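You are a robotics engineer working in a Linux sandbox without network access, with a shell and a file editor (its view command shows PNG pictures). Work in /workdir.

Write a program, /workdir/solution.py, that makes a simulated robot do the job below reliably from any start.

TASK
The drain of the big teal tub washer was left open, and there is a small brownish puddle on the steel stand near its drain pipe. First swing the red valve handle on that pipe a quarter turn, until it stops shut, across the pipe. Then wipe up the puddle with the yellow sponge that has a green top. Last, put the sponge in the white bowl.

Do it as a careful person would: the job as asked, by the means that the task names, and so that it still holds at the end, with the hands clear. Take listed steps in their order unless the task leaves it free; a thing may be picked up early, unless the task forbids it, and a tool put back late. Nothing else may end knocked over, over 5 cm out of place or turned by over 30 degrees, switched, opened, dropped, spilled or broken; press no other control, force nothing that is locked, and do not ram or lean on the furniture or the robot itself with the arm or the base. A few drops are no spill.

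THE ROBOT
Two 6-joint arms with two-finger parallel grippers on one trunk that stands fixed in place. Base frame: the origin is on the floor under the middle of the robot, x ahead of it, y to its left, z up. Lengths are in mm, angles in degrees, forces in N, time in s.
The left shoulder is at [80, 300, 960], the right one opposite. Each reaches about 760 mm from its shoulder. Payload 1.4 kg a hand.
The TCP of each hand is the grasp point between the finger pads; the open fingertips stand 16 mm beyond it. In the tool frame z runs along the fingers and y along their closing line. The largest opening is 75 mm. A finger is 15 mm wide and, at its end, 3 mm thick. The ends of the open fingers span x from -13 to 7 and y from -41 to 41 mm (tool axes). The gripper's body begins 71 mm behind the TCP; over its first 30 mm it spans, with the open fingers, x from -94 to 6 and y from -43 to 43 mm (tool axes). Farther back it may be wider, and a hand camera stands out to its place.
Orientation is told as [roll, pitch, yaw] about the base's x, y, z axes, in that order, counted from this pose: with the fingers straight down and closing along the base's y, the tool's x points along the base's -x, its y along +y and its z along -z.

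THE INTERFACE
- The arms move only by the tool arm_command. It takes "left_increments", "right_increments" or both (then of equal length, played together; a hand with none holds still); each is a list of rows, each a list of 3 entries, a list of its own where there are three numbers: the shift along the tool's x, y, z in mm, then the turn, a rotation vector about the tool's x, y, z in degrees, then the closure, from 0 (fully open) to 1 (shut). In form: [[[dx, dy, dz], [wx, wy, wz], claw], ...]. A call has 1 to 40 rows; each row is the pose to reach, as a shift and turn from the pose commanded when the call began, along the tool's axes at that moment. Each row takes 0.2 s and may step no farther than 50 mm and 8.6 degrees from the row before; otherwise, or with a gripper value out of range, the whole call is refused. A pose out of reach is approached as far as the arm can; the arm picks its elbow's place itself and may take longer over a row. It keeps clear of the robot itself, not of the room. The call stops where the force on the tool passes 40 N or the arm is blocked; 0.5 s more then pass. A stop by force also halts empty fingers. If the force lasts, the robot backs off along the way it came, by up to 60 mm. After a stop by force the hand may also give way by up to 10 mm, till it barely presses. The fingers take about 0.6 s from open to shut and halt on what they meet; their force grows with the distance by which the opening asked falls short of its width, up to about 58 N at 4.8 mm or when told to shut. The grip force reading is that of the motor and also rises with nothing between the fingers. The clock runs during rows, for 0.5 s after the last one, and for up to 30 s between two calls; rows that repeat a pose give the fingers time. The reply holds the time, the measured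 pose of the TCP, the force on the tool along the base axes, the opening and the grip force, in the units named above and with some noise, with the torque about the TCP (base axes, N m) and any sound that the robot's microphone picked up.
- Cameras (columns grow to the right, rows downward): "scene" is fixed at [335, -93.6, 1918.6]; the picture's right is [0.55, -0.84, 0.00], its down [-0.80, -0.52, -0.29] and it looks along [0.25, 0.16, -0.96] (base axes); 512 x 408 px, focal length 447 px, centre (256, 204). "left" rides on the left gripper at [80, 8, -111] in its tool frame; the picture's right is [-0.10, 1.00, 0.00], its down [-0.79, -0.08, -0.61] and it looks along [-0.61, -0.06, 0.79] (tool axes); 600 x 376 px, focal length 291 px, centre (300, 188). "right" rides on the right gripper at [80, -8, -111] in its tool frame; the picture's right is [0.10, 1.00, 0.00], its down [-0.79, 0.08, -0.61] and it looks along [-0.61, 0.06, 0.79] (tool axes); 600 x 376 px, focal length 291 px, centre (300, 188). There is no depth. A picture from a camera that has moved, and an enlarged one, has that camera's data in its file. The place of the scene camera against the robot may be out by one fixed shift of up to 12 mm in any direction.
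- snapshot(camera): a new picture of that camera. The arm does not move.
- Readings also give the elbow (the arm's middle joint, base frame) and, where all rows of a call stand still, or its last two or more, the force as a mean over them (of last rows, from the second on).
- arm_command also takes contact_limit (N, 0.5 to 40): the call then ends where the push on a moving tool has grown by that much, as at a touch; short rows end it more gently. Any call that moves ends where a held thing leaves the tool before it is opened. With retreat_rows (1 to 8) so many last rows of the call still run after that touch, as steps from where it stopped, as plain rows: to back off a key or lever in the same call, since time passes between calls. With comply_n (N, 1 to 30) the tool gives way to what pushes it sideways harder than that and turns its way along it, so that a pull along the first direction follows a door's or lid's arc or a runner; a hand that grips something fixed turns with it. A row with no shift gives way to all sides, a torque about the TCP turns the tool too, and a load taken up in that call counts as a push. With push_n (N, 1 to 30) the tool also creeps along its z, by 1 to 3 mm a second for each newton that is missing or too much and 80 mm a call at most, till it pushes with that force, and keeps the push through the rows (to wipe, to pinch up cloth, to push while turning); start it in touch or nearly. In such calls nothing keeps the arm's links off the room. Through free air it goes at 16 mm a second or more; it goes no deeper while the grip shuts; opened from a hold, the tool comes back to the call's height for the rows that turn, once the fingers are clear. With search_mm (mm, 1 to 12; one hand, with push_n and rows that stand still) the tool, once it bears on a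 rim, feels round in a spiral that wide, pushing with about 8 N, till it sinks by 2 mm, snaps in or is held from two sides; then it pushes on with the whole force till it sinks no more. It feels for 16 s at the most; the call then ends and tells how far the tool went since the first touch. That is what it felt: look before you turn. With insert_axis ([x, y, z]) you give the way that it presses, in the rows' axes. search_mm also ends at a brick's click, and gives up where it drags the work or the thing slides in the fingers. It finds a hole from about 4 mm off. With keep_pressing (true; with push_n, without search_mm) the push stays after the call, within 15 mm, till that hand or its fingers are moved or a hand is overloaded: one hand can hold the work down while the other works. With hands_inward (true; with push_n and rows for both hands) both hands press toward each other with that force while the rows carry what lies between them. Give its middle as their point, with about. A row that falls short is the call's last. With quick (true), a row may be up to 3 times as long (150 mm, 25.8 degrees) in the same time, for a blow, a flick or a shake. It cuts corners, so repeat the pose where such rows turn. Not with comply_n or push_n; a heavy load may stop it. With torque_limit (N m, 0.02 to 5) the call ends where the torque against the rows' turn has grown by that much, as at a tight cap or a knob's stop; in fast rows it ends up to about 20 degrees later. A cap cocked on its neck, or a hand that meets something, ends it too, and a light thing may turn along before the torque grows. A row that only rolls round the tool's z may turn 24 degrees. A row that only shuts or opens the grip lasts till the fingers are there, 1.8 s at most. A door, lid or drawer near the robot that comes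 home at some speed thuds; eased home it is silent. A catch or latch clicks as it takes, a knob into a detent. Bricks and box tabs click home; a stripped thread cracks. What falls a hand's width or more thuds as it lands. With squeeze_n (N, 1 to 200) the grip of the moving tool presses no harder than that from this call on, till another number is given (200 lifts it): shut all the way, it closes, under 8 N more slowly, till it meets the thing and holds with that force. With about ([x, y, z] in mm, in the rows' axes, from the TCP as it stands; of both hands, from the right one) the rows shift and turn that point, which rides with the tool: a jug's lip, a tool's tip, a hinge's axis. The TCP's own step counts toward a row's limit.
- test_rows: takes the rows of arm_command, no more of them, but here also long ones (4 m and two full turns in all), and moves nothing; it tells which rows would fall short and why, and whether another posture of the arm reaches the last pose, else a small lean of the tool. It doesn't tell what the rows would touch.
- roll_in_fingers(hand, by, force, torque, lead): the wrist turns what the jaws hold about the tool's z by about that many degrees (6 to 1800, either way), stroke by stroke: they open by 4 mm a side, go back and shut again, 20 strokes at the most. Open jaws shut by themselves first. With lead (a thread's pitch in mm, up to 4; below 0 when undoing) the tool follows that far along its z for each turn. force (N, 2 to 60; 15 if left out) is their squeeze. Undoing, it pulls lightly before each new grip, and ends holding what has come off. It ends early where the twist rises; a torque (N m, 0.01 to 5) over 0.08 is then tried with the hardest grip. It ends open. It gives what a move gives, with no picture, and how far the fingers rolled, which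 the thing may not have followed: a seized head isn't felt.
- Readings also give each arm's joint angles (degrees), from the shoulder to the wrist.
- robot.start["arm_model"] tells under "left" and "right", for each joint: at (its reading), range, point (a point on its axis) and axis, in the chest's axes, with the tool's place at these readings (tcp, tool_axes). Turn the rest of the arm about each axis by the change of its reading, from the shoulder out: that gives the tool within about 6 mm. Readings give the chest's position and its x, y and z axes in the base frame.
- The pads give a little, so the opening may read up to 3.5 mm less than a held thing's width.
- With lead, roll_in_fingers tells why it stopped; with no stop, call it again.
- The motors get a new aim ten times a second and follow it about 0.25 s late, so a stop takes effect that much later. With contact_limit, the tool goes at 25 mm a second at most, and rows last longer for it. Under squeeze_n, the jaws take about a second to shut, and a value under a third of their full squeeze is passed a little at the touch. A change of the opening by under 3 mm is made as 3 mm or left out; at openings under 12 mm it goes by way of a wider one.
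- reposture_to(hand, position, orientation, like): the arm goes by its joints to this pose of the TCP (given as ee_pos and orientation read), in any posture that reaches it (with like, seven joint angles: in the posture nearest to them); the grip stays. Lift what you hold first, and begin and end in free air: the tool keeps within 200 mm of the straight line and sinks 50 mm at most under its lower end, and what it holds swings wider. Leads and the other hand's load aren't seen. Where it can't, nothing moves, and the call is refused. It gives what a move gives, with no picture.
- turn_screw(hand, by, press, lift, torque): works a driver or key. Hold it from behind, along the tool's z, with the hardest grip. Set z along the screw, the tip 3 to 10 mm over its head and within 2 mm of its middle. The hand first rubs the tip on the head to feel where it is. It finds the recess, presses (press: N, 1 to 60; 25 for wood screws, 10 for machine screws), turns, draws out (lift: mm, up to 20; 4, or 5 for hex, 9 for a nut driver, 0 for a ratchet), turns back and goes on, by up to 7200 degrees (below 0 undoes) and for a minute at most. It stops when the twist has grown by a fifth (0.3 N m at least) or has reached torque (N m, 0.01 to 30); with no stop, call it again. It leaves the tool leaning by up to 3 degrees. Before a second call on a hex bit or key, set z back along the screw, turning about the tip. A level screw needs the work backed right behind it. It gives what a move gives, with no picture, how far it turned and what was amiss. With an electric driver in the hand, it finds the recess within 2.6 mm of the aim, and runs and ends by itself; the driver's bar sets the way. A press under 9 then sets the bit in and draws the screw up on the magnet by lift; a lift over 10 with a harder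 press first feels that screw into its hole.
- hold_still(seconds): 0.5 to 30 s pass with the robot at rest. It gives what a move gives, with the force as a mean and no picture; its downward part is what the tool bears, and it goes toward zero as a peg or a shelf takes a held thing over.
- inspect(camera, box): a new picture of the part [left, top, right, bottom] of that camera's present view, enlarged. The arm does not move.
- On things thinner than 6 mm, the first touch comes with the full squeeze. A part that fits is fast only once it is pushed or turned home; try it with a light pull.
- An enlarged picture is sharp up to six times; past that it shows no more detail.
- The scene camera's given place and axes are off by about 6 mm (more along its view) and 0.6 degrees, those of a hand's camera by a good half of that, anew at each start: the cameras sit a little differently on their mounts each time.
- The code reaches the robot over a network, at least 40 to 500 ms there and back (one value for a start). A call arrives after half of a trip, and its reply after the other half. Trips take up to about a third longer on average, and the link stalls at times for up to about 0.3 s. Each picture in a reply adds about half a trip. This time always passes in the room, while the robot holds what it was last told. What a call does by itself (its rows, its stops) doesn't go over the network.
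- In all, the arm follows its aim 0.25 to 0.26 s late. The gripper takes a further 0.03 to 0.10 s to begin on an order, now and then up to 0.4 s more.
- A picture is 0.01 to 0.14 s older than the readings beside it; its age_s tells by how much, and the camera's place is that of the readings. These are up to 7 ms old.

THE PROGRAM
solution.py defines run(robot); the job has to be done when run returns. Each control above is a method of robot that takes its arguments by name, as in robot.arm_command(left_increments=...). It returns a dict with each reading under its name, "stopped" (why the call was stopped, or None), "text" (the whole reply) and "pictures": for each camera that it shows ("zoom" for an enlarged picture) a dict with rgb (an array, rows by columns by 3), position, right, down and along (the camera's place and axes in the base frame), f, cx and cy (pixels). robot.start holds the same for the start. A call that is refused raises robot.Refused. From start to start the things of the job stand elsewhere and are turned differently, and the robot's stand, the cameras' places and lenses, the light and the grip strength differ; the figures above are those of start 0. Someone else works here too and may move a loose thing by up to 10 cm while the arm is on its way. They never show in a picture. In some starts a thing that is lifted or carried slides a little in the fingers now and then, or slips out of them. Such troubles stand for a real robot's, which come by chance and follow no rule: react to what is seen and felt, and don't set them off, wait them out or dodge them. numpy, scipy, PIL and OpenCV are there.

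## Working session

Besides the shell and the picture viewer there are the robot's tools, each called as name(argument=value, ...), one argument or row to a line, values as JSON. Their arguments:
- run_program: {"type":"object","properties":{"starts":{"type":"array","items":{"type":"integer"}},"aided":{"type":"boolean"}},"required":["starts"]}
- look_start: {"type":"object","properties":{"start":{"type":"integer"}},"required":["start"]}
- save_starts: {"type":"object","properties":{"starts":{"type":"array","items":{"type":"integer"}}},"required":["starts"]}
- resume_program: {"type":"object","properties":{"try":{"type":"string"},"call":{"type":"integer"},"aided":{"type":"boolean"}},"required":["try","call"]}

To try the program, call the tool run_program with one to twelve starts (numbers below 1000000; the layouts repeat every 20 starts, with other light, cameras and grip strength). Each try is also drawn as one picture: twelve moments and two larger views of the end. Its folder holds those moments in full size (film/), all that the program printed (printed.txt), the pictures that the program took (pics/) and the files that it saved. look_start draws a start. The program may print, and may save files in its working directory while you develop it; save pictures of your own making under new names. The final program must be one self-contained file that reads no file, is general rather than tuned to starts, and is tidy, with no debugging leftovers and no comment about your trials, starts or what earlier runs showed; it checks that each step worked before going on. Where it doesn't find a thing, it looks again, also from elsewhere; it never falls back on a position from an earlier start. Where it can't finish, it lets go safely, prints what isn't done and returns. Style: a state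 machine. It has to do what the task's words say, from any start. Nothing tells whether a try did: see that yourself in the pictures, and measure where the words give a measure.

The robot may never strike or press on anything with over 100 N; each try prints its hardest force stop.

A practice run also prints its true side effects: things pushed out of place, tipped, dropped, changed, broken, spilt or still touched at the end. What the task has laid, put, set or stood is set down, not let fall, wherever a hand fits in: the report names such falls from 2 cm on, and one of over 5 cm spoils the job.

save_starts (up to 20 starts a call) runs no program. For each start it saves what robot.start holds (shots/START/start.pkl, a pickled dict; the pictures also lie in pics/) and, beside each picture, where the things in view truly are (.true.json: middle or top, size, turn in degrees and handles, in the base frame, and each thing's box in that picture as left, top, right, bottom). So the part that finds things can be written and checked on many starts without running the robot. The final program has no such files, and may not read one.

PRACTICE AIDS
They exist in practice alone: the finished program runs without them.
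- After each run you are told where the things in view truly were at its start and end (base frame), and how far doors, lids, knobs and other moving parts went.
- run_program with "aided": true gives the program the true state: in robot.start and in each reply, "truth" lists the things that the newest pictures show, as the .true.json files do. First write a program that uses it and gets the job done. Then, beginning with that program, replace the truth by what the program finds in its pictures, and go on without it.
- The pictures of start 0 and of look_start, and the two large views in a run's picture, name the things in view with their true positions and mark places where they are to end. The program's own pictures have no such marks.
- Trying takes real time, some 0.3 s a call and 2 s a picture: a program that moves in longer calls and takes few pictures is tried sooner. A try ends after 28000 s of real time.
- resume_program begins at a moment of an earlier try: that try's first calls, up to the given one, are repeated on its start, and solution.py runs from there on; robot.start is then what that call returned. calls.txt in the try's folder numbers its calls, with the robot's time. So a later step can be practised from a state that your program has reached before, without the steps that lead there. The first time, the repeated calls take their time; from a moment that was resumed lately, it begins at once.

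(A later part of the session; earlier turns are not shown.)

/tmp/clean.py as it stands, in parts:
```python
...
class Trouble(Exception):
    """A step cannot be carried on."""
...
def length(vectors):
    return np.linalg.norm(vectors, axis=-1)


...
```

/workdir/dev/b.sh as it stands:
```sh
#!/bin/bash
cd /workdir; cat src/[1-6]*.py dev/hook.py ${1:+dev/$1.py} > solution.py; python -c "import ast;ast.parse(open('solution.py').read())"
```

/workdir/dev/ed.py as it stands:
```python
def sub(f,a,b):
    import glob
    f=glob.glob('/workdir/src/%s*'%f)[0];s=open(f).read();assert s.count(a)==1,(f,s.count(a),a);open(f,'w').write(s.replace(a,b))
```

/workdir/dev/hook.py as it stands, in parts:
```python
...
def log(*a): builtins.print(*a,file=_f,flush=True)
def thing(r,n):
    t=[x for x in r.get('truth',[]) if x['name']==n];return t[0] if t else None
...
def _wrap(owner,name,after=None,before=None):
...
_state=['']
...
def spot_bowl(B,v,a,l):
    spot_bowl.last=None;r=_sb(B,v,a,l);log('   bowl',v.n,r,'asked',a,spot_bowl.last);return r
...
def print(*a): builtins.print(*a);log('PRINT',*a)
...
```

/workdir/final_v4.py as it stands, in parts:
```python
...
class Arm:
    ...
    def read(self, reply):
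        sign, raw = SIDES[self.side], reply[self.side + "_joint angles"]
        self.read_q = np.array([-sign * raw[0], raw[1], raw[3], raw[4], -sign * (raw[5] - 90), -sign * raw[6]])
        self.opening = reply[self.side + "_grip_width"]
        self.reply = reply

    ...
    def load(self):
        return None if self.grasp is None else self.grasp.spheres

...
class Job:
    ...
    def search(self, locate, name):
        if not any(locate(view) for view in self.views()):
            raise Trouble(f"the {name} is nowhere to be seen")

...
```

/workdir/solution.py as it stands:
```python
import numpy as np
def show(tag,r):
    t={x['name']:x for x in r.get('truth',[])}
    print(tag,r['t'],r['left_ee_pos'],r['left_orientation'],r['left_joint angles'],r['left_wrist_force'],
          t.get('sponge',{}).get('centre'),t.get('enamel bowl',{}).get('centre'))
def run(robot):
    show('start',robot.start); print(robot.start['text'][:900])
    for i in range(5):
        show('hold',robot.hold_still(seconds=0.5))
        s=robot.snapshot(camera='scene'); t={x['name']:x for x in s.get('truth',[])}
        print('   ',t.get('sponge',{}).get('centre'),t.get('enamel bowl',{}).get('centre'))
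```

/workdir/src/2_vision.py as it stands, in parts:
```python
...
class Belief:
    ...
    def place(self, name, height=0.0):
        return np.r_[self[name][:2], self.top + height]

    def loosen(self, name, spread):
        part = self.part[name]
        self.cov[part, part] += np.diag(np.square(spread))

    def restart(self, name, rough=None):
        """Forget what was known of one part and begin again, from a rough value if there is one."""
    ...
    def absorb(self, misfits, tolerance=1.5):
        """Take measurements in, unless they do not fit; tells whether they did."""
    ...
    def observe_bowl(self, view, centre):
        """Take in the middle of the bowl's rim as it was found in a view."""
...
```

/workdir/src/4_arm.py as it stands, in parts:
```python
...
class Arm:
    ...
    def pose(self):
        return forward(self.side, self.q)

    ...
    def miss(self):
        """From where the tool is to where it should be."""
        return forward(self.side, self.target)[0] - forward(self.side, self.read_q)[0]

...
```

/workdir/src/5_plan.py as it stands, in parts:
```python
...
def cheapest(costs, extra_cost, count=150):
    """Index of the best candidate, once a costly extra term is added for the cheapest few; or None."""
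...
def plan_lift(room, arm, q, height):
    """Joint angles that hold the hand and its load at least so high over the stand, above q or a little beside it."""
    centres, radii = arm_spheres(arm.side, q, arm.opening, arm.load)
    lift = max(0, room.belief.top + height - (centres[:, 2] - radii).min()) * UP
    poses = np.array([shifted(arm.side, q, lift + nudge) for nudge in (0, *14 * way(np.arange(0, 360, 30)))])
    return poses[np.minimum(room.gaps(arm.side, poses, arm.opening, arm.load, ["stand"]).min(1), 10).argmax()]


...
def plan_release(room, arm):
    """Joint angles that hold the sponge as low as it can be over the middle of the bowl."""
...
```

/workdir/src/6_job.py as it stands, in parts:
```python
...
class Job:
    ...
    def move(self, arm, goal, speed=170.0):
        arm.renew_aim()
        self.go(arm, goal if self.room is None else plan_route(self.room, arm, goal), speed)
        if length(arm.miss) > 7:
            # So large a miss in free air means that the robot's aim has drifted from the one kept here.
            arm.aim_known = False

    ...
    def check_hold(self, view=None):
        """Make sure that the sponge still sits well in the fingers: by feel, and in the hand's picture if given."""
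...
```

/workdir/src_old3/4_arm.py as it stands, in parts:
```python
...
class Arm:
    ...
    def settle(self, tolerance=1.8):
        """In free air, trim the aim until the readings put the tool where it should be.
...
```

resume_program(
  try="047_start11010",
  call=96,
  aided=true,
)

```text
start 11010: the program ran to its end; ended at 173 s after 10 calls; force stops 0; side effects: sponge is still touched; picture: runs/048_start11010/film.png
truly, at the start (base frame, mm): washer drain valve middle [623.0, -130.0, 919.0], turned to 90.0 degrees (shut 0.0, open 90.0); sponge middle [648.0, 167.0, 878.0]; enamel bowl middle [655.0, 406.0, 890.0], turned -29.0 degrees; steel beaker middle [540.0, 550.0, 912.0], turned -180.0 degrees; blue flannel middle [583.0, -622.0, 865.0], its own corners [[483.0, -518.0, 865.0], [477.0, -715.0, 865.0], [676.0, -722.0, 865.0], [681.0, -525.0, 865.0]], 100% lying open; steriliser door middle [784.0, 295.0, 987.0], turned to 0.0 degrees (shut 0.0, open 105.0); steel beaker middle [540.0, 680.0, 912.0], turned -90.0 degrees; washing tablet middle [780.0, 100.0, 869.0], turned -90.0 degrees
truly, at the end (base frame, mm): washer drain valve middle [610.0, -143.0, 919.0], turned to -0.0 degrees (shut 0.0, open 90.0); sponge middle [647.0, 405.0, 905.0]; enamel bowl middle [642.0, 405.0, 890.0], turned -28.0 degrees; steel beaker middle [540.0, 550.0, 912.0], turned -180.0 degrees; steriliser door middle [784.0, 295.0, 987.0], turned to 0.0 degrees (shut 0.0, open 105.0); backflush valve middle [873.0, 552.0, 922.0], turned to -0.0 degrees (shut 0.0, open 90.0); steel beaker middle [540.0, 680.0, 912.0], turned -90.0 degrees; steriliser key middle [840.0, 240.0, 1134.0], slid to -0.0 (shut 0.0, open 3.0); washing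 tablet middle [780.0, 100.0, 869.0], turned -90.0 degrees; washing tablet middle [840.0, 100.0, 869.0], turned -90.0 degrees; blue flannel middle [583.0, -622.0, 865.0], its own corners [[483.0, -518.0, 865.0], [477.0, -715.0, 865.0], [676.0, -722.0, 865.0], [681.0, -525.0, 865.0]], 100% lying open; washing tablet middle [900.0, 100.0, 869.0], turned -90.0 degrees; washing tablet middle [960.0, 100.0, 869.0], turned -90.0 degrees
truly, parts that move: washer drain valve turns from 0 (shut) to 90 (open) degrees: 90 at the start, 0 to 90 on the way, -0 at the end; steriliser door turns from 0 (shut) to 105 (open) degrees: 0 at the start, 0 to 0 on the way, 0 at the end; washer lid turns from 0 (shut) to 92 (open) degrees: -0 at the start, -0 to -0 on the way, -0 at the end; steriliser key slides from 0 (shut) to 3 (open) mm: -0 at the start, -0 to -0 on the way, -0 at the end; backflush valve turns from 0 (shut) to 90 (open) degrees: -0 at the start, -0 to -0 on the way, -0 at the end
start 164.4 [657.8, 406.6, 912.9] [-1.4, -38.1, 9.5] [-10.6, 57.7, 0.0, 39.7, 44.5, 87.9, -0.9] [-15.0, -2.9, -2.3] [637.0, 403.0, 892.0] [642.0, 405.0, 890.0]
t: 164.4
left_ee_pos: [657.8, 406.6, 912.9]
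left_orientation: [-1.4, -38.1, 9.5]
left_wrist_force: [-15.0, -2.9, -2.3]
left_wrist_torque: [0.1, -0.04, 0.01]
left_grip_width: 33.9
left_finger_force: 9.2
left_joint angles: [-10.6, 57.7, 0.0, 39.7, 44.5, 87.9, -0.9]
left_elbow: [299.0, 344.9, 1100.9]
right_ee_pos: [304.2, -418.2, 1037.4]
right_orientation: [-5.5, -45.2, -19.4]
right_wrist_force: [0.2, 0.0, 0.3]
right_wrist_torque: [0.01, 0.05, 0.0]
right_grip_width: 75.0
right_finger_force: 0.1
right_joint angles: [-23.9, -31.0, 0.0, 123.1, 42.5, 92.2, -3.2]
right_elbow: [-46.0, -253.0, 1186.1]
left joints allow a turn about the tool's z of: [120.0, -120.0]
chest position: [-0.0, -0.2, 960.1]
chest axes: [[1.0, 0.0, 0.0], [0.0, 1.0, 0.0], [0.0, 0.0, 1.0]]
hold 165.7 [654.5, 404.7, 907.1] [-1.5, -37.0, 9.4] [-10.5, 57.9, 0.0, 40.1, 45.0, 87.8, -0.9] [-12.7, -2.0, -4.2] [646.0, 405.0, 905.0] [642.0, 405.0, 890.0]
    [646.0, 405.0, 905.0] [642.0, 405.0, 890.0]
hold 167.3 [654.7, 404.7, 907.2] [-1.5, -37.0, 9.4] [-10.5, 57.9, 0.0, 40.1, 45.0, 87.8, -0.9] [-12.9, -2.3, -3.1] [647.0, 405.0, 905.0] [642.0, 405.0, 890.0]
    [647.0, 405.0, 905.0] [642.0, 405.0, 890.0]
hold 169.0 [654.8, 404.7, 907.4] [-1.5, -37.0, 9.4] [-10.5, 57.9, 0.0, 40.1, 45.0, 87.8, -0.9] [-11.9, -1.7, -3.2] [647.0, 405.0, 905.0] [642.0, 405.0, 890.0]
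    [647.0, 405.0, 905.0] [642.0, 405.0, 890.0]
hold 170.6 [654.9, 404.7, 907.5] [-1.5, -37.0, 9.4] [-10.5, 57.9, 0.0, 40.0, 45.0, 87.8, -0.9] [-11.8, -1.7, -3.1] [647.0, 405.0, 905.0] [642.0, 405.0, 890.0]
    [647.0, 405.0, 905.0] [642.0, 405.0, 890.0]
hold 172.3 [655.0, 404.7, 907.6] [-1.5, -37.1, 9.4] [-10.5, 57.9, 0.0, 40.0, 45.0, 87.8, -0.9] [-10.8, -1.9, -3.7] [647.0, 405.0, 905.0] [642.0, 405.0, 890.0]
    [647.0, 405.0, 905.0] [642.0, 405.0, 890.0]
```

```bash
cd /workdir && cp final_v4.py solution.py && ls shots | tr '\n' ' ' | cut -c1-300; echo; cat > /tmp/hb.py <<'E'
import glob,re,json,os,numpy as np
np.set_printoptions(suppress=True,linewidth=200,precision=1)
bowl={}
for f in glob.glob('shots/*/pics/*scene*.true.json')+glob.glob('shots/*/*scene*.true.json'):
    s=int(f.split('/')[1]); J=json.load(open(f)); J=J if isinstance(J,list) else J.get('things',J)
    for t in J:
        if t['name']=='enamel bowl': bowl[s%20]=np.array(t.get('centre') or t.get('middle'),float)
print(len(bowl))
V=lambda s:np.array(s.split(),float)
rows=[]
for f in sorted(glob.glob('runs/*/log.txt')):
    L=open(f).read().split('\n'); st=int(f.split('start')[1].split('/')[0]); behind=0
    for i,l in enumerate(L):
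        m=re.search(r'plan_grasp \S+ \(array\(\[(.*?)\]',l)
        if m: behind=float(m.group(1).split(',')[0])
        if 'put_in_bowl_left' in l or 'put_in_bowl_right' in l:
            n=l.split()[1]
            mv=re.search(r't\d+ \[(.*?)\] h(\S+) t(\S+) miss \[(.*?)\].*sp \[(.*?)\]',L[i-1])
            b=[re.search(r'bowl %s (\[(.*?)\]|None) asked \[(.*?)\] (\((\S+),.*float64\((.*?)\))?'%n,x) for x in L[i:i+6]]; b=[x for x in b if x]
            if not mv or not b or st%20 not in bowl: continue
            b=b[0]; asked=V(b.group(3)); tb=bowl[st%20]
            if np.linalg.norm(asked[:2]-tb[:2])>22: continue
            tcp=V(mv.group(1)); h=np.radians(float(mv.group(2))); sp=V(mv.group(5))
            R=np.array([[np.cos(h),np.sin(h)],[-np.sin(h),np.cos(h)]])
            bel=tcp[:2]+behind*R[0]
            true_err=R@((tb[:2]-sp[:2])-(asked[:2]-bel))
            hand=R@(V(b.group(2))[:2]-asked[:2]) if b.group(2) else None
            print(f.split('/')[1].ljust(16),'r%.0f'%np.hypot(tcp[0]-60,abs(tcp[1])-300 if 'left' not in l else tcp[1]-300),'b',behind,'true',true_err,'hand',hand,b.group(5),b.group(6))
            if hand is not None: rows.append(np.r_[true_err,hand])
            break
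r=np.array(rows);print(len(r),'mean',r.mean(0),'std',r.std(0),'resid',(r[:,:2]-r[:,2:]).mean(0),(r[:,:2]-r[:,2:]).std(0))
E
python /tmp/hb.py | tail -90
```

```text
0 1 10 11 12 13 14 15 16 17 18 19 2 3 4 5 500 501 502 503 504 505 506 507 508 509 510 511 512 513 514 515 516 517 518 519 520 521 522 523 524 525 526 527 528 529 530 531 532 533 534 535 536 537 538 539 560 561 562 563 564 565 566 567 568 569 570 571 572 573 574 575 576 577 578 579 6 7 8 9 

20
013_start0       r635 b 0.0 true [-1.   5.1] hand [-3.4  6.1] 0.46 0.46
013_start1       r711 b 20.0 true [2.3 1.8] hand [13.5 -1.2] 0.49 1.0
013_start12      r382 b -0.0 true [0.  5.9] hand None None None
013_start17      r542 b 28.0 true [10.5  2.7] hand [-0.4  4.5] 0.61 0.51
013_start3       r723 b 28.0 true [-3.2  4.5] hand [-24.  -27.1] 0.48 1.0
013_start5       r587 b 8.0 true [5.8 4.9] hand [-0.4  5. ] 0.49 0.43
013_start9       r576 b -0.0 true [7.3 2.7] hand [4.4 4.1] 0.61 0.46
017_start10      r614 b -0.0 true [ 8.3 -0.6] hand [ 4.  -0.2] 0.59 0.57
017_start11      r593 b -0.0 true [1.8 2. ] hand [0.3 3. ] 0.57 0.38
017_start13      r663 b -0.0 true [0.4 2.2] hand [-1.6  3.9] 0.55 0.6
017_start14      r588 b 16.0 true [3.3 4.1] hand [-0.7  4.5] 0.66 0.5
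017_start15      r675 b -0.0 true [-3.6 10.8] hand [-4. 10.] 0.49 0.58
017_start16      r599 b -0.0 true [-1.3  5.7] hand [-3.9  6.8] 0.6 0.53
017_start18      r454 b -0.0 true [8.  4.3] hand [-0.6  4.1] 0.56 0.42
017_start19      r637 b 4.0 true [0.5 3.8] hand [-1.1  4.9] 0.63 0.49
017_start2       r631 b -0.0 true [-3.3  7.1] hand [-5.3  7.1] 0.57 0.43
017_start24      r715 b 28.0 true [3.5 1.2] hand [12.7  1.9] 0.57 0.62
017_start3       r718 b 28.0 true [9.  2.7] hand [ 6.8 10.4] 0.62 1.0
017_start8       r593 b -0.0 true [2.9 1. ] hand [1.1 0.8] 0.5 0.39
018_start0       r631 b -0.0 true [5.8 6. ] hand [-3.4  5.6] 0.61 0.46
018_start1       r713 b 20.0 true [2.8 2.9] hand [-0.3  3.5] 0.58 1.0
018_start17      r542 b 24.0 true [11.3  3.5] hand [-1.3  3.4] 0.45 0.47
018_start23      r722 b 28.0 true [8.3 6.2] hand [9.5 0.3] 0.54 0.69
018_start4       r718 b 28.0 true [-1.8  0.4] hand [ 4.5 -0.4] 0.75 0.38
018_start5       r581 b 8.0 true [2.4 3.1] hand [-2.2  3.7] 0.49 0.44
018_start6       r444 b -0.0 true [1.4 3.4] hand None 0.31 0.38
018_start7       r590 b -0.0 true [2.2 1.6] hand [-1.1  3. ] 0.58 0.38
018_start9       r576 b -0.0 true [2.5 1.1] hand [1.2 1.9] 0.5 0.35
020_start0       r627 b -0.0 true [-3. -0.] hand [-3.5  1.1] 0.59 0.47
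020_start16      r597 b -0.0 true [0.3 3.8] hand [-4.   3.7] 0.55 0.4
020_start2       r630 b -0.0 true [-0.3  4.4] hand [-3.   4.4] 0.58 0.4
020_start6       r446 b -0.0 true [0.4 3.7] hand None 0.27 0.38
021_start0       r629 b -0.0 true [-3.4 -0.5] hand [-4.   0.5] 0.79 0.52
021_start8       r588 b -0.0 true [12.9  5.5] hand [0.8 2.7] 0.81 0.33
025_start241     r714 b 20.0 true [ 5.9 -1.4] hand [ 8.9 -2.4] 0.54 1.0
025_start342     r628 b 0.0 true [-0.   6.9] hand [-0.5  6.1] 0.81 0.42
025_start443     r700 b 28.0 true [-3.5 -1.3] hand [1.9 0.6] 0.82 0.95
025_start948     r596 b -0.0 true [3.3 2.6] hand [-1.2  3.6] 0.8 0.31
026_start241     r710 b 28.0 true [-9.5  1. ] hand None 0.09 0.8
027_start443     r709 b 28.0 true [0.2 0.6] hand [-2.6  1.3] 0.9 0.61
030_start13      r661 b 0.0 true [-0.2  1.4] hand [2.5 2.1] 0.84 0.42
030_start15      r674 b -0.0 true [-2.   3.3] hand [-1.8  2.2] 0.78 0.38
032_start3706    r443 b 0.0 true [0.7 2.6] hand [2.7 4. ] 0.62 0.33
038_start8018    r457 b 0.0 true [ 6.4 -0.3] hand [-0.3  1.2] 0.8 0.33
038_start8105    r570 b 8.0 true [9.4 0.3] hand [-1.6  0.1] 0.79 0.43
038_start8214    r587 b 16.0 true [3.5 3.8] hand [1.  3.7] 0.82 0.52
047_start11010   r612 b 0.0 true [12.1  0. ] hand [13.8  0. ] 0.59 0.53
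43 mean [3.  2.9 0.3 2.4] std [4.6 2.5 6.  5.3] resid [2.6 0.4] [5.7 5.1]
```

```bash
cd /workdir && grep -l caught runs/*/printed.txt | tr '\n' ' '; echo; for f in $(grep -l caught runs/*/log.txt); do echo $f; grep -B1 -A0 'PRINT The sponge has caught' $f | cut -c1-170; done; sed -n '/    def absorb/,/    def observe(/p' src/2_vision.py; cat dev/ed.py; cat dev/sum.py; ls dev; cat runs/0{36,37,39,46}_*/printed.txt | sort | uniq -c
```

```text
runs/021_start0/printed.txt runs/021_start8/printed.txt runs/031_start3504/printed.txt runs/046_start11010/printed.txt runs/047_start11010/printed.txt 
runs/021_start0/log.txt
   l t228 [711.5 347.7 925.2] h5 t50 miss [ 7.   3.8 17.1] F [ 2. -0.  3.] w33.3/10 sp [714. 345. 922.] 3 top 947.0
PRINT The sponge has caught on the bowl's rim.
runs/021_start8/log.txt
   l t244 [620.6 364.7 916.3] h6 t32 miss [ 7.3  0.9 18.1] F [-0. -1.  4.] w23.8/9 sp [609. 366. 907.] 9 top 947.0
PRINT The sponge has caught on the bowl's rim.
runs/047_start11010/log.txt
   l t164 [666.5 401.9 916.6] h10 t41 miss [ 3.3 -0.3 16.3] F [-16.  -3.  -2.] w33.9/9 sp [637. 403. 892.] 13 top 913.0
PRINT The sponge has caught on the bowl's rim.
    def absorb(self, misfits, tolerance=1.5):
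        """Take measurements in, unless they do not fit; tells whether they did."""
        def residual(x):
            return np.concatenate([misfit(x) for misfit in misfits])
        x, prior = self.x.copy(), np.linalg.inv(self.cov)
        for _ in range(10):
            now = residual(x)
            slope = np.array([residual(x + step) - now for step in 0.02 * np.eye(len(x))]).T / 0.02
            weight = 1 / np.sqrt(1 + now ** 2)
            information = prior + slope.T @ (weight[:, None] * slope)
            step = np.linalg.solve(information, prior @ (self.x - x) - slope.T @ (weight * now))
            x += step
            if abs(step).max() < 0.05:
                break
        surprise = (x - self.x) @ prior @ (x - self.x)
        self.last = (np.abs(residual(x)).mean(), surprise)  # DEV
        if np.abs(residual(x)).mean() > tolerance or surprise > 45:
            return False
        self.x, self.cov = x, np.linalg.inv(information)
        return True

    def nearest_patch(self, view, colour):
        """The outline nearest to the part's expected one, of those that the doubt in the estimate allows."""
        if self.camera(view).depth(self.corners(colour)).min() < 30:
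            return None
        expected = self.expected(view, colour)
        steps = np.linalg.cholesky(self.cov).T
        doubts = [(self.expected(view, colour, self.x + step) - expected).mean(0) for step in steps]
        within = 30 + 3 * np.linalg.norm(doubts)
        size = area_of(cv2.convexHull(np.float32(expected))[:, 0])
        outlines = view.patches(colour, max(12, size * (0.04 if colour == "yellow" else 0.12)))
        gaps = [length(outline.mean(0) - expected.mean(0)) for outline in outlines]
        found = [(gap, i) for i, gap in enumerate(gaps)
                 if gap < within + 0.6 * np.sqrt(size) and area_of(outlines[i]) < 2.2 * size]
        return outlines[min(found)[1]] if found else None

    def observe(self, view, *colours):
def sub(f,a,b):
    import glob
    f=glob.glob('/workdir/src/%s*'%f)[0];s=open(f).read();assert s.count(a)==1,(f,s.count(a),a);open(f,'w').write(s.replace(a,b))
import sys,re,glob
for run in sorted(sum([glob.glob('runs/%s*'%a) for a in sys.argv[1:]],[]),key=lambda r:(r.split('_')[0],int(r.split('start')[1]))):
    try:L=open(run+'/log.txt').read().split('\n')
    except Exception:continue
    st=[l.split()[1] for l in L if l.startswith('==')];ab={'CLEAR_VIEW':'','FIND_VALVE':'fv','SHUT_VALVE':'SV','CHECK_VALVE':'','FIND_PUDDLE':'','FIND_SPONGE':'fs','SHIFT_SPONGE':'SH','GRASP_SPONGE':'G','WIPE':'W','CHECK_STAND':'','FIND_BOWL':'','PUT_IN_BOWL':'P','CHECK_BOWL':'cb','RECOVER':'REC'}
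    w=[];s=''
    for l in L:
        if l.startswith('=='):s=l.split()[1]
        m=re.search(r' w([\d.]+)/',l)
        if m and s in('GRASP_SPONGE','WIPE','CHECK_STAND','FIND_BOWL','PUT_IN_BOWL','RECOVER') and float(m.group(1))<70 and (not w or abs(w[-1]-float(m.group(1)))>3):w.append(float(m.group(1)))
    print(run[5:],' '.join(filter(None,[ab.get(x,x) for x in st])),'| h',[l.split()[1] for l in L if l.startswith('   handle')],'| w',w,'|',[l[6:70] for l in L if l.startswith('PRINT') and 'All done' not in l],[l[6:110] for l in L if l.startswith('   !!')][:3])
b.sh
base.py
bowlset.py
common.py
dq.pkl
e1.py
e10.py
e11.py
e12.py
e13.py
e14.py
e15.py
e16.py
e17.py
e18.py
e19.py
e2.py
e20.py
e21.py
e22.py
e23.py
e24.py
e3.py
e4.py
e5.py
e6.py
e7.py
e8.py
e9.py
ed.py
ends.py
fit.pkl
fit1.py
fit_shape.py
hook.py
k2.py
kin.py
lay.py
mont.py
quiet.py
replay.py
sum.py
t_all.py
t_b10.py
t_b11.py
t_b12.py
t_b13.py
t_b14.py
t_b15.py
t_b2.py
t_b3.py
t_b4.py
t_b5.py
t_b6.py
t_b7.py
t_b8.py
t_b9.py
t_batch.py
t_bw.py
t_col.py
t_contact.py
t_dec.py
t_expo.py
t_find.py
t_fing.py
t_fing2.py
t_fr2.py
t_fric.py
t_hold.py
t_hover.py
t_lat.py
t_ld.py
t_mc.py
t_mc2.py
t_plan.py
t_plinth.py
t_rel.py
t_size.py
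t_sp.py
t_sw2.py
t_swing.py
t_tint.py
t_track.py
t_track2.py
t_wr.py
wire.py
     40 All done.
      1 GRASP_SPONGE: a finger has landed on something
      1 GRASP_SPONGE: the sponge has slid in the fingers
      3 The sponge has caught on the bowl's rim.
```

```bash
cd /workdir && cp -r src src_old7 && cat > /tmp/p.py <<'E'
import sys;sys.path.insert(0,'dev')
from ed import sub
sub(2,'''        self.restart("bowl", centre[:2])
        return self.absorb([misfit])''','''        return self.absorb([misfit])''')
sub(4,'''    def picture(self):
        """A picture of the hand's camera at rest, with the fingers and their load masked out."""
        self.read(self.robot.hold_still(seconds=0.5))
''','''    def settle(self):
        """Let the arm stop swaying, and read where it has come to rest."""
        self.read(self.robot.hold_still(seconds=0.5))

    def picture(self):
        """A picture of the hand's camera at rest, with the fingers and their load masked out."""
        self.settle()
''')
sub(5,'''    """Joint angles that hold the sponge as low as it can be over the middle of the bowl."""''',
'''    """Joint angles that hold the sponge as low as it can be over the middle of the bowl; or None."""''')
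sub(5,'''    best = cheapest(costs, crowding, 4000)
    if best is None:
        raise Trouble("the bowl cannot be reached")
    return q[best]
''','''    best = cheapest(costs, crowding, 4000)
    return None if best is None else q[best]
''')
sub(6,'''            if centre is not None and self.belief.observe_bowl(close, centre):
                self.room.bowl_stands = True
                return True
''','''            if centre is None:
                continue
            self.belief.restart("bowl", centre[:2])
            if self.belief.observe_bowl(close, centre):
                self.room.bowl_stands = True
                return True
''')
sub(6,'''    def look_for_bowl(self):''','''    def correct_bowl(self, view):
        """Take in where the bowl stands against the hand that took this picture; tells how far off it was."""
        belief, rim = self.belief, self.belief.place("bowl", BOWL_HEIGHT)
        centre = spot_bowl(belief, view, rim, 0.25)
        if centre is not None and length(centre - rim) < 20:
            belief.loosen("bowl", [6, 6])
            belief.observe_bowl(view, centre)
        return length(belief.place("bowl", BOWL_HEIGHT) - rim)

    def look_for_bowl(self):''')
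sub(6,'''        self.go(arm, descent, 40)
''','''        self.go(arm, descent, 40)
        arm.settle()
''')
sub(6,'''        arm = self.arm
        self.check_hold()
        q = plan_release(self.room, arm)
        above = plan_lift(self.room, arm, q, self.CARRYING_HEIGHT)
        self.move(arm, above, 110)
''','''        arm, room = self.arm, self.room
        self.check_hold()
        q = plan_release(room, arm)
        if q is None:
            raise Trouble("the bowl cannot be reached")
        self.move(arm, plan_lift(room, arm, q, self.CARRYING_HEIGHT), 110)
''')
sub(6,'''        self.go(arm, q, 35)
        if arm.miss[2] < -14''','''        centred = plan_release(room, arm) if self.correct_bowl(view) > 3 else None
        if centred is not None:
            q = centred
            self.move(arm, plan_lift(room, arm, q, self.CARRYING_HEIGHT), 60)
        above = arm.goal
        self.go(arm, q, 35)
        arm.settle()
        if arm.miss[2] < -14''')
E
python /tmp/p.py && grep -n 'observe_bowl\|plan_release' src/*.py && cat >> dev/hook.py <<'E'
def _settled(r,a):
    b=thing(a.reply,'enamel bowl');sp=thing(a.reply,'sponge')
    if _state[0] in('put_in_bowl','grasp_sponge'):log('   settled',a.pose[0],'miss',-a.miss,'sp',sp and sp['centre'],'bowl',b and b['centre'])
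_wrap(Arm,'settle',_settled)
_wrap(Job,'correct_bowl',lambda r,self,v:log('   corrected %.1f'%r,self.belief.place('bowl')))
E
dev/b.sh
```

```text
src/2_vision.py:282:    def observe_bowl(self, view, centre):
src/5_plan.py:245:def plan_release(room, arm):
src/6_job.py:138:            if self.belief.observe_bowl(close, centre):
src/6_job.py:181:            belief.observe_bowl(view, centre)
src/6_job.py:437:        q = plan_release(room, arm)
src/6_job.py:445:        centred = plan_release(room, arm) if self.correct_bowl(view) > 3 else None
```

run_program(
  starts=[11010,12001,12003,12004,12015,12008,12017,12002,12005,12018],
  aided=true,
)

```text
start 11010: the program ran to its end; ended at 186 s after 108 calls; force stops 0; side effects: none; picture: runs/049_start11010/film.png
truly, at the start (base frame, mm): washer drain valve middle [623.0, -130.0, 919.0], turned to 90.0 degrees (shut 0.0, open 90.0); sponge middle [648.0, 167.0, 878.0]; enamel bowl middle [655.0, 406.0, 890.0], turned -29.0 degrees; steel beaker middle [540.0, 550.0, 912.0], turned -180.0 degrees; blue flannel middle [583.0, -622.0, 865.0], its own corners [[483.0, -518.0, 865.0], [477.0, -715.0, 865.0], [676.0, -722.0, 865.0], [681.0, -525.0, 865.0]], 100% lying open; steriliser door middle [784.0, 295.0, 987.0], turned to 0.0 degrees (shut 0.0, open 105.0); steel beaker middle [540.0, 680.0, 912.0], turned -90.0 degrees; washing tablet middle [780.0, 100.0, 869.0], turned -90.0 degrees
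truly, at the end (base frame, mm): washer drain valve middle [610.0, -143.0, 919.0], turned to -0.0 degrees (shut 0.0, open 90.0); sponge middle [653.0, 405.0, 894.0]; enamel bowl middle [655.0, 406.0, 890.0], turned -29.0 degrees; steel beaker middle [540.0, 550.0, 912.0], turned -180.0 degrees; steel beaker middle [540.0, 680.0, 912.0], turned -90.0 degrees; blue flannel middle [583.0, -622.0, 865.0], its own corners [[483.0, -518.0, 865.0], [477.0, -715.0, 865.0], [676.0, -722.0, 865.0], [681.0, -525.0, 865.0]], 100% lying open
truly, parts that move: washer drain valve turns from 0 (shut) to 90 (open) degrees: 90 at the start, -0 to 90 on the way, -0 at the end; steriliser door turns from 0 (shut) to 105 (open) degrees: 0 at the start, 0 to 0 on the way, 0 at the end; washer lid turns from 0 (shut) to 92 (open) degrees: -0 at the start, -0 to -0 on the way, -0 at the end; washer crank turns from 0 (shut) to 360 (open) degrees: 0 at the start, 0 to 0 on the way, 0 at the end; steriliser key slides from 0 (shut) to 3 (open) mm: -0 at the start, -0 to -0 on the way, -0 at the end; backflush valve turns from 0 (shut) to 90 (open) degrees: -0 at the start, -0 to -0 on the way, -0 at the end; filter pump slides from 0 (shut) to 60 (open) mm: -0 at the start, -0 to -0 on the way, -0 at the end
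All done.

start 12001: the program ran to its end; ended at 191 s after 103 calls; force stops 0; side effects: none; picture: runs/049_start12001/film.png
truly, at the start (base frame, mm): washer drain valve middle [455.0, -568.0, 919.0], turned to 90.0 degrees (shut 0.0, open 90.0); sponge middle [583.0, -314.0, 878.0]; enamel bowl middle [797.0, -261.0, 890.0], turned 105.0 degrees; washer lid middle [514.0, -797.0, 1139.0], turned to -0.0 degrees (shut 0.0, open 92.0)
truly, at the end (base frame, mm): washer drain valve middle [436.0, -568.0, 919.0], turned to 0.0 degrees (shut 0.0, open 90.0); sponge middle [794.0, -258.0, 894.0]; enamel bowl middle [795.0, -260.0, 890.0], turned 102.0 degrees; washer lid middle [514.0, -797.0, 1139.0], turned to -0.0 degrees (shut 0.0, open 92.0)
truly, parts that move: washer drain valve turns from 0 (shut) to 90 (open) degrees: 90 at the start, -0 to 90 on the way, 0 at the end; washer lid turns from 0 (shut) to 92 (open) degrees: -0 at the start, -0 to -0 on the way, -0 at the end; steriliser door turns from 0 (shut) to 105 (open) degrees: 0 at the start, 0 to 0 on the way, 0 at the end; steriliser key slides from 0 (shut) to 3 (open) mm: -0 at the start, -0 to -0 on the way, -0 at the end; filter pump slides from 0 (shut) to 60 (open) mm: -0 at the start, -0 to -0 on the way, -0 at the end; backflush valve turns from 0 (shut) to 90 (open) degrees: -0 at the start, -0 to -0 on the way, -0 at the end
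All done.

start 12003: the program ran to its end; ended at 165 s after 108 calls; force stops 0; side effects: none; picture: runs/049_start12003/film.png
truly, at the start (base frame, mm): washer drain valve middle [723.0, -180.0, 919.0], turned to 90.0 degrees (shut 0.0, open 90.0); sponge middle [628.0, 84.0, 878.0]; enamel bowl middle [810.0, 204.0, 890.0], turned -89.0 degrees; steel beaker middle [640.0, 500.0, 912.0], turned -180.0 degrees; steel beaker middle [640.0, 630.0, 912.0], turned -90.0 degrees
truly, at the end (base frame, mm): washer drain valve middle [710.0, -193.0, 919.0], turned to -0.0 degrees (shut 0.0, open 90.0); sponge middle [804.0, 203.0, 895.0]; enamel bowl middle [807.0, 203.0, 890.0], turned -85.0 degrees; steel beaker middle [640.0, 500.0, 912.0], turned -180.0 degrees; steel beaker middle [640.0, 630.0, 912.0], turned -90.0 degrees
truly, parts that move: washer drain valve turns from 0 (shut) to 90 (open) degrees: 90 at the start, -0 to 90 on the way, -0 at the end; washer lid turns from 0 (shut) to 92 (open) degrees: -0 at the start, -0 to -0 on the way, -0 at the end; washer crank turns from 0 (shut) to 360 (open) degrees: 0 at the start, 0 to 0 on the way, 0 at the end; steriliser door turns from 0 (shut) to 105 (open) degrees: 0 at the start, 0 to 0 on the way, 0 at the end; steriliser key slides from 0 (shut) to 3 (open) mm: -0 at the start, -0 to -0 on the way, -0 at the end; backflush valve turns from 0 (shut) to 90 (open) degrees: -0 at the start, -0 to -0 on the way, -0 at the end; filter pump slides from 0 (shut) to 60 (open) mm: -0 at the start, -0 to -0 on the way, -0 at the end
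All done.

start 12004: the program ran to its end; ended at 237 s after 154 calls; force stops 0; side effects: none; picture: runs/049_start12004/film.png
truly, at the start (base frame, mm): washer drain valve middle [723.0, -80.0, 919.0], turned to 90.0 degrees (shut 0.0, open 90.0); sponge middle [584.0, 156.0, 878.0]; enamel bowl middle [790.0, 362.0, 890.0], turned 169.0 degrees; steel beaker middle [640.0, 600.0, 912.0], turned -180.0 degrees; blue flannel middle [683.0, -572.0, 865.0], its own corners [[583.0, -468.0, 865.0], [577.0, -665.0, 865.0], [776.0, -672.0, 865.0], [781.0, -475.0, 865.0]], 100% lying open
truly, at the end (base frame, mm): washer drain valve middle [710.0, -93.0, 919.0], turned to 0.0 degrees (shut 0.0, open 90.0); sponge middle [779.0, 364.0, 895.0]; enamel bowl middle [779.0, 365.0, 890.0], turned 152.0 degrees; steel beaker middle [640.0, 600.0, 912.0], turned -180.0 degrees
truly, parts that move: washer drain valve turns from 0 (shut) to 90 (open) degrees: 90 at the start, -0 to 90 on the way, 0 at the end; washer lid turns from 0 (shut) to 92 (open) degrees: -0 at the start, -0 to -0 on the way, -0 at the end; washer crank turns from 0 (shut) to 360 (open) degrees: 0 at the start, 0 to 0 on the way, 0 at the end; steriliser door turns from 0 (shut) to 105 (open) degrees: 0 at the start, 0 to 0 on the way, 0 at the end; steriliser key slides from 0 (shut) to 3 (open) mm: -0 at the start, -0 to -0 on the way, -0 at the end; backflush valve turns from 0 (shut) to 90 (open) degrees: -0 at the start, -0 to -0 on the way, -0 at the end; filter pump slides from 0 (shut) to 60 (open) mm: -0 at the start, -0 to -0 on the way, -0 at the end
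All done.

start 12015: the program ran to its end; ended at 180 s after 108 calls; force stops 0; side effects: none; picture: runs/049_start12015/film.png
truly, at the start (base frame, mm): washer drain valve middle [673.0, -80.0, 919.0], turned to 90.0 degrees (shut 0.0, open 90.0); sponge middle [564.0, 238.0, 878.0]; enamel bowl middle [730.0, 355.0, 890.0], turned -145.0 degrees; steel beaker middle [590.0, 600.0, 912.0], turned -180.0 degrees; blue flannel middle [633.0, -572.0, 865.0], its own corners [[533.0, -468.0, 865.0], [527.0, -665.0, 865.0], [726.0, -672.0, 865.0], [731.0, -475.0, 865.0]], 100% lying open
truly, at the end (base frame, mm): washer drain valve middle [660.0, -93.0, 919.0], turned to -0.0 degrees (shut 0.0, open 90.0); sponge middle [734.0, 356.0, 896.0]; enamel bowl middle [730.0, 355.0, 890.0], turned -145.0 degrees; steel beaker middle [590.0, 600.0, 912.0], turned -180.0 degrees; blue flannel middle [633.0, -572.0, 865.0], its own corners [[533.0, -468.0, 865.0], [527.0, -665.0, 865.0], [726.0, -672.0, 865.0], [731.0, -475.0, 865.0]], 100% lying open; steel beaker middle [590.0, 730.0, 912.0], turned -90.0 degrees
truly, parts that move: washer drain valve turns from 0 (shut) to 90 (open) degrees: 90 at the start, -0 to 90 on the way, -0 at the end; steriliser door turns from 0 (shut) to 105 (open) degrees: 0 at the start, 0 to 0 on the way, 0 at the end; washer lid turns from 0 (shut) to 92 (open) degrees: -0 at the start, -0 to -0 on the way, -0 at the end; washer crank turns from 0 (shut) to 360 (open) degrees: 0 at the start, 0 to 0 on the way, 0 at the end; steriliser key slides from 0 (shut) to 3 (open) mm: -0 at the start, -0 to -0 on the way, -0 at the end; backflush valve turns from 0 (shut) to 90 (open) degrees: -0 at the start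, -0 to -0 on the way, -0 at the end; filter pump slides from 0 (shut) to 60 (open) mm: -0 at the start, -0 to -0 on the way, -0 at the end
All done.

start 12008: the program ran to its end; ended at 201 s after 107 calls; force stops 0; side effects: none; picture: runs/049_start12008/film.png
truly, at the start (base frame, mm): washer drain valve middle [673.0, -130.0, 919.0], turned to 90.0 degrees (shut 0.0, open 90.0); sponge middle [601.0, 148.0, 878.0]; enamel bowl middle [641.0, 391.0, 890.0], turned -123.0 degrees; steel beaker middle [590.0, 550.0, 912.0], turned -180.0 degrees; blue flannel middle [633.0, -622.0, 865.0], its own corners [[533.0, -518.0, 865.0], [527.0, -715.0, 865.0], [726.0, -722.0, 865.0], [731.0, -525.0, 865.0]], 100% lying open; steel beaker middle [590.0, 680.0, 912.0], turned -90.0 degrees; steriliser door middle [834.0, 295.0, 987.0], turned to 0.0 degrees (shut 0.0, open 105.0)
truly, at the end (base frame, mm): washer drain valve middle [660.0, -143.0, 919.0], turned to -0.0 degrees (shut 0.0, open 90.0); sponge middle [636.0, 391.0, 896.0]; enamel bowl middle [641.0, 391.0, 890.0], turned -123.0 degrees; steel beaker middle [590.0, 550.0, 912.0], turned -180.0 degrees; steel beaker middle [590.0, 680.0, 912.0], turned -90.0 degrees; blue flannel middle [633.0, -622.0, 865.0], its own corners [[533.0, -518.0, 865.0], [527.0, -715.0, 865.0], [726.0, -722.0, 865.0], [731.0, -525.0, 865.0]], 100% lying open
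truly, parts that move: washer drain valve turns from 0 (shut) to 90 (open) degrees: 90 at the start, -0 to 90 on the way, -0 at the end; steriliser door turns from 0 (shut) to 105 (open) degrees: 0 at the start, 0 to 0 on the way, 0 at the end; washer lid turns from 0 (shut) to 92 (open) degrees: -0 at the start, -0 to -0 on the way, -0 at the end; washer crank turns from 0 (shut) to 360 (open) degrees: 0 at the start, 0 to 0 on the way, 0 at the end; backflush valve turns from 0 (shut) to 90 (open) degrees: -0 at the start, -0 to -0 on the way, -0 at the end; filter pump slides from 0 (shut) to 60 (open) mm: -0 at the start, -0 to -0 on the way, -0 at the end
All done.

start 12017: the program ran to its end; ended at 162 s after 107 calls; force stops 0; side effects: none; picture: runs/049_start12017/film.png
truly, at the start (base frame, mm): washer drain valve middle [723.0, -180.0, 919.0], turned to 90.0 degrees (shut 0.0, open 90.0); sponge middle [730.0, 104.0, 878.0]; enamel bowl middle [622.0, 243.0, 890.0], turned 161.0 degrees; steel beaker middle [640.0, 500.0, 912.0], turned -180.0 degrees; steel beaker middle [640.0, 630.0, 912.0], turned -90.0 degrees
truly, at the end (base frame, mm): washer drain valve middle [710.0, -193.0, 919.0], turned to -0.0 degrees (shut 0.0, open 90.0); sponge middle [618.0, 244.0, 896.0]; enamel bowl middle [622.0, 243.0, 890.0], turned 161.0 degrees; steel beaker middle [640.0, 500.0, 912.0], turned -180.0 degrees; steel beaker middle [640.0, 630.0, 912.0], turned -90.0 degrees
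truly, parts that move: washer drain valve turns from 0 (shut) to 90 (open) degrees: 90 at the start, -0 to 90 on the way, -0 at the end; washer lid turns from 0 (shut) to 92 (open) degrees: -0 at the start, -0 to -0 on the way, -0 at the end; washer crank turns from 0 (shut) to 360 (open) degrees: 0 at the start, 0 to 0 on the way, 0 at the end; steriliser door turns from 0 (shut) to 105 (open) degrees: 0 at the start, 0 to 0 on the way, 0 at the end; steriliser key slides from 0 (shut) to 3 (open) mm: -0 at the start, -0 to -0 on the way, -0 at the end; backflush valve turns from 0 (shut) to 90 (open) degrees: -0 at the start, -0 to -0 on the way, -0 at the end
All done.

start 12002: the program ran to its end; ended at 173 s after 106 calls; force stops 0; side effects: none; picture: runs/049_start12002/film.png
truly, at the start (base frame, mm): washer drain valve middle [673.0, -80.0, 919.0], turned to 90.0 degrees (shut 0.0, open 90.0); sponge middle [617.0, 246.0, 878.0]; enamel bowl middle [672.0, 446.0, 890.0], turned 149.0 degrees; steel beaker middle [590.0, 600.0, 912.0], turned -180.0 degrees; blue flannel middle [633.0, -572.0, 865.0], its own corners [[533.0, -468.0, 865.0], [527.0, -665.0, 865.0], [726.0, -672.0, 865.0], [731.0, -475.0, 865.0]], 100% lying open; steriliser door middle [834.0, 345.0, 987.0], turned to 0.0 degrees (shut 0.0, open 105.0)
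truly, at the end (base frame, mm): washer drain valve middle [660.0, -93.0, 919.0], turned to -0.0 degrees (shut 0.0, open 90.0); sponge middle [673.0, 446.0, 894.0]; enamel bowl middle [672.0, 446.0, 890.0], turned 149.0 degrees; steel beaker middle [590.0, 600.0, 912.0], turned -180.0 degrees; blue flannel middle [633.0, -572.0, 865.0], its own corners [[533.0, -468.0, 865.0], [527.0, -665.0, 865.0], [726.0, -672.0, 865.0], [731.0, -475.0, 865.0]], 100% lying open; steel beaker middle [590.0, 730.0, 912.0], turned -90.0 degrees
truly, parts that move: washer drain valve turns from 0 (shut) to 90 (open) degrees: 90 at the start, -0 to 90 on the way, -0 at the end; steriliser door turns from 0 (shut) to 105 (open) degrees: 0 at the start, 0 to 0 on the way, 0 at the end; washer lid turns from 0 (shut) to 92 (open) degrees: -0 at the start, -0 to -0 on the way, -0 at the end; washer crank turns from 0 (shut) to 360 (open) degrees: 0 at the start, 0 to 0 on the way, 0 at the end; steriliser key slides from 0 (shut) to 3 (open) mm: -0 at the start, -0 to -0 on the way, -0 at the end; backflush valve turns from 0 (shut) to 90 (open) degrees: -0 at the start, -0 to -0 on the way, -0 at the end; filter pump slides from 0 (shut) to 60 (open) mm: -0 at the start, -0 to -0 on the way, -0 at the end
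All done.

start 12005: the program ran to its end; ended at 208 s after 130 calls; force stops 0; side effects: none; picture: runs/049_start12005/film.png
truly, at the start (base frame, mm): washer drain valve middle [723.0, -130.0, 919.0], turned to 90.0 degrees (shut 0.0, open 90.0); sponge middle [788.0, 101.0, 878.0]; enamel bowl middle [635.0, 188.0, 890.0], turned 104.0 degrees; steel beaker middle [640.0, 550.0, 912.0], turned -180.0 degrees; blue flannel middle [683.0, -622.0, 865.0], its own corners [[583.0, -518.0, 865.0], [577.0, -715.0, 865.0], [776.0, -722.0, 865.0], [781.0, -525.0, 865.0]], 100% lying open
truly, at the end (base frame, mm): washer drain valve middle [710.0, -143.0, 919.0], turned to -0.0 degrees (shut 0.0, open 90.0); sponge middle [634.0, 187.0, 895.0]; enamel bowl middle [638.0, 187.0, 890.0], turned 104.0 degrees
truly, parts that move: washer drain valve turns from 0 (shut) to 90 (open) degrees: 90 at the start, -0 to 90 on the way, -0 at the end; washer lid turns from 0 (shut) to 92 (open) degrees: -0 at the start, -0 to -0 on the way, -0 at the end; washer crank turns from 0 (shut) to 360 (open) degrees: 0 at the start, 0 to 0 on the way, 0 at the end; steriliser door turns from 0 (shut) to 105 (open) degrees: 0 at the start, 0 to 0 on the way, 0 at the end; backflush valve turns from 0 (shut) to 90 (open) degrees: -0 at the start, -0 to -0 on the way, -0 at the end
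All done.

start 12018: the program ran to its end; ended at 206 s after 105 calls; force stops 0; side effects: none; picture: runs/049_start12018/film.png
truly, at the start (base frame, mm): washer drain valve middle [623.0, -130.0, 919.0], turned to 90.0 degrees (shut 0.0, open 90.0); sponge middle [698.0, 227.0, 878.0]; enamel bowl middle [516.0, 334.0, 890.0], turned 157.0 degrees; steel beaker middle [540.0, 550.0, 912.0], turned -180.0 degrees; blue flannel middle [583.0, -622.0, 865.0], its own corners [[483.0, -518.0, 865.0], [477.0, -715.0, 865.0], [676.0, -722.0, 865.0], [681.0, -525.0, 865.0]], 100% lying open; steel beaker middle [540.0, 680.0, 912.0], turned -90.0 degrees
truly, at the end (base frame, mm): washer drain valve middle [610.0, -143.0, 919.0], turned to -0.0 degrees (shut 0.0, open 90.0); sponge middle [514.0, 334.0, 895.0]; enamel bowl middle [516.0, 334.0, 890.0], turned 157.0 degrees; steel beaker middle [540.0, 550.0, 912.0], turned -180.0 degrees; steel beaker middle [540.0, 680.0, 912.0], turned -90.0 degrees; blue flannel middle [583.0, -622.0, 865.0], its own corners [[483.0, -518.0, 865.0], [477.0, -715.0, 865.0], [676.0, -722.0, 865.0], [681.0, -525.0, 865.0]], 100% lying open
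truly, parts that move: washer drain valve turns from 0 (shut) to 90 (open) degrees: 90 at the start, -0 to 90 on the way, -0 at the end; washer lid turns from 0 (shut) to 92 (open) degrees: -0 at the start, -0 to -0 on the way, -0 at the end; washer crank turns from 0 (shut) to 360 (open) degrees: 0 at the start, 0 to 0 on the way, 0 at the end; steriliser door turns from 0 (shut) to 105 (open) degrees: 0 at the start, 0 to 0 on the way, 0 at the end; steriliser key slides from 0 (shut) to 3 (open) mm: -0 at the start, -0 to -0 on the way, -0 at the end; backflush valve turns from 0 (shut) to 90 (open) degrees: -0 at the start, -0 to -0 on the way, -0 at the end; filter pump slides from 0 (shut) to 60 (open) mm: -0 at the start, -0 to -0 on the way, -0 at the end
All done.
```

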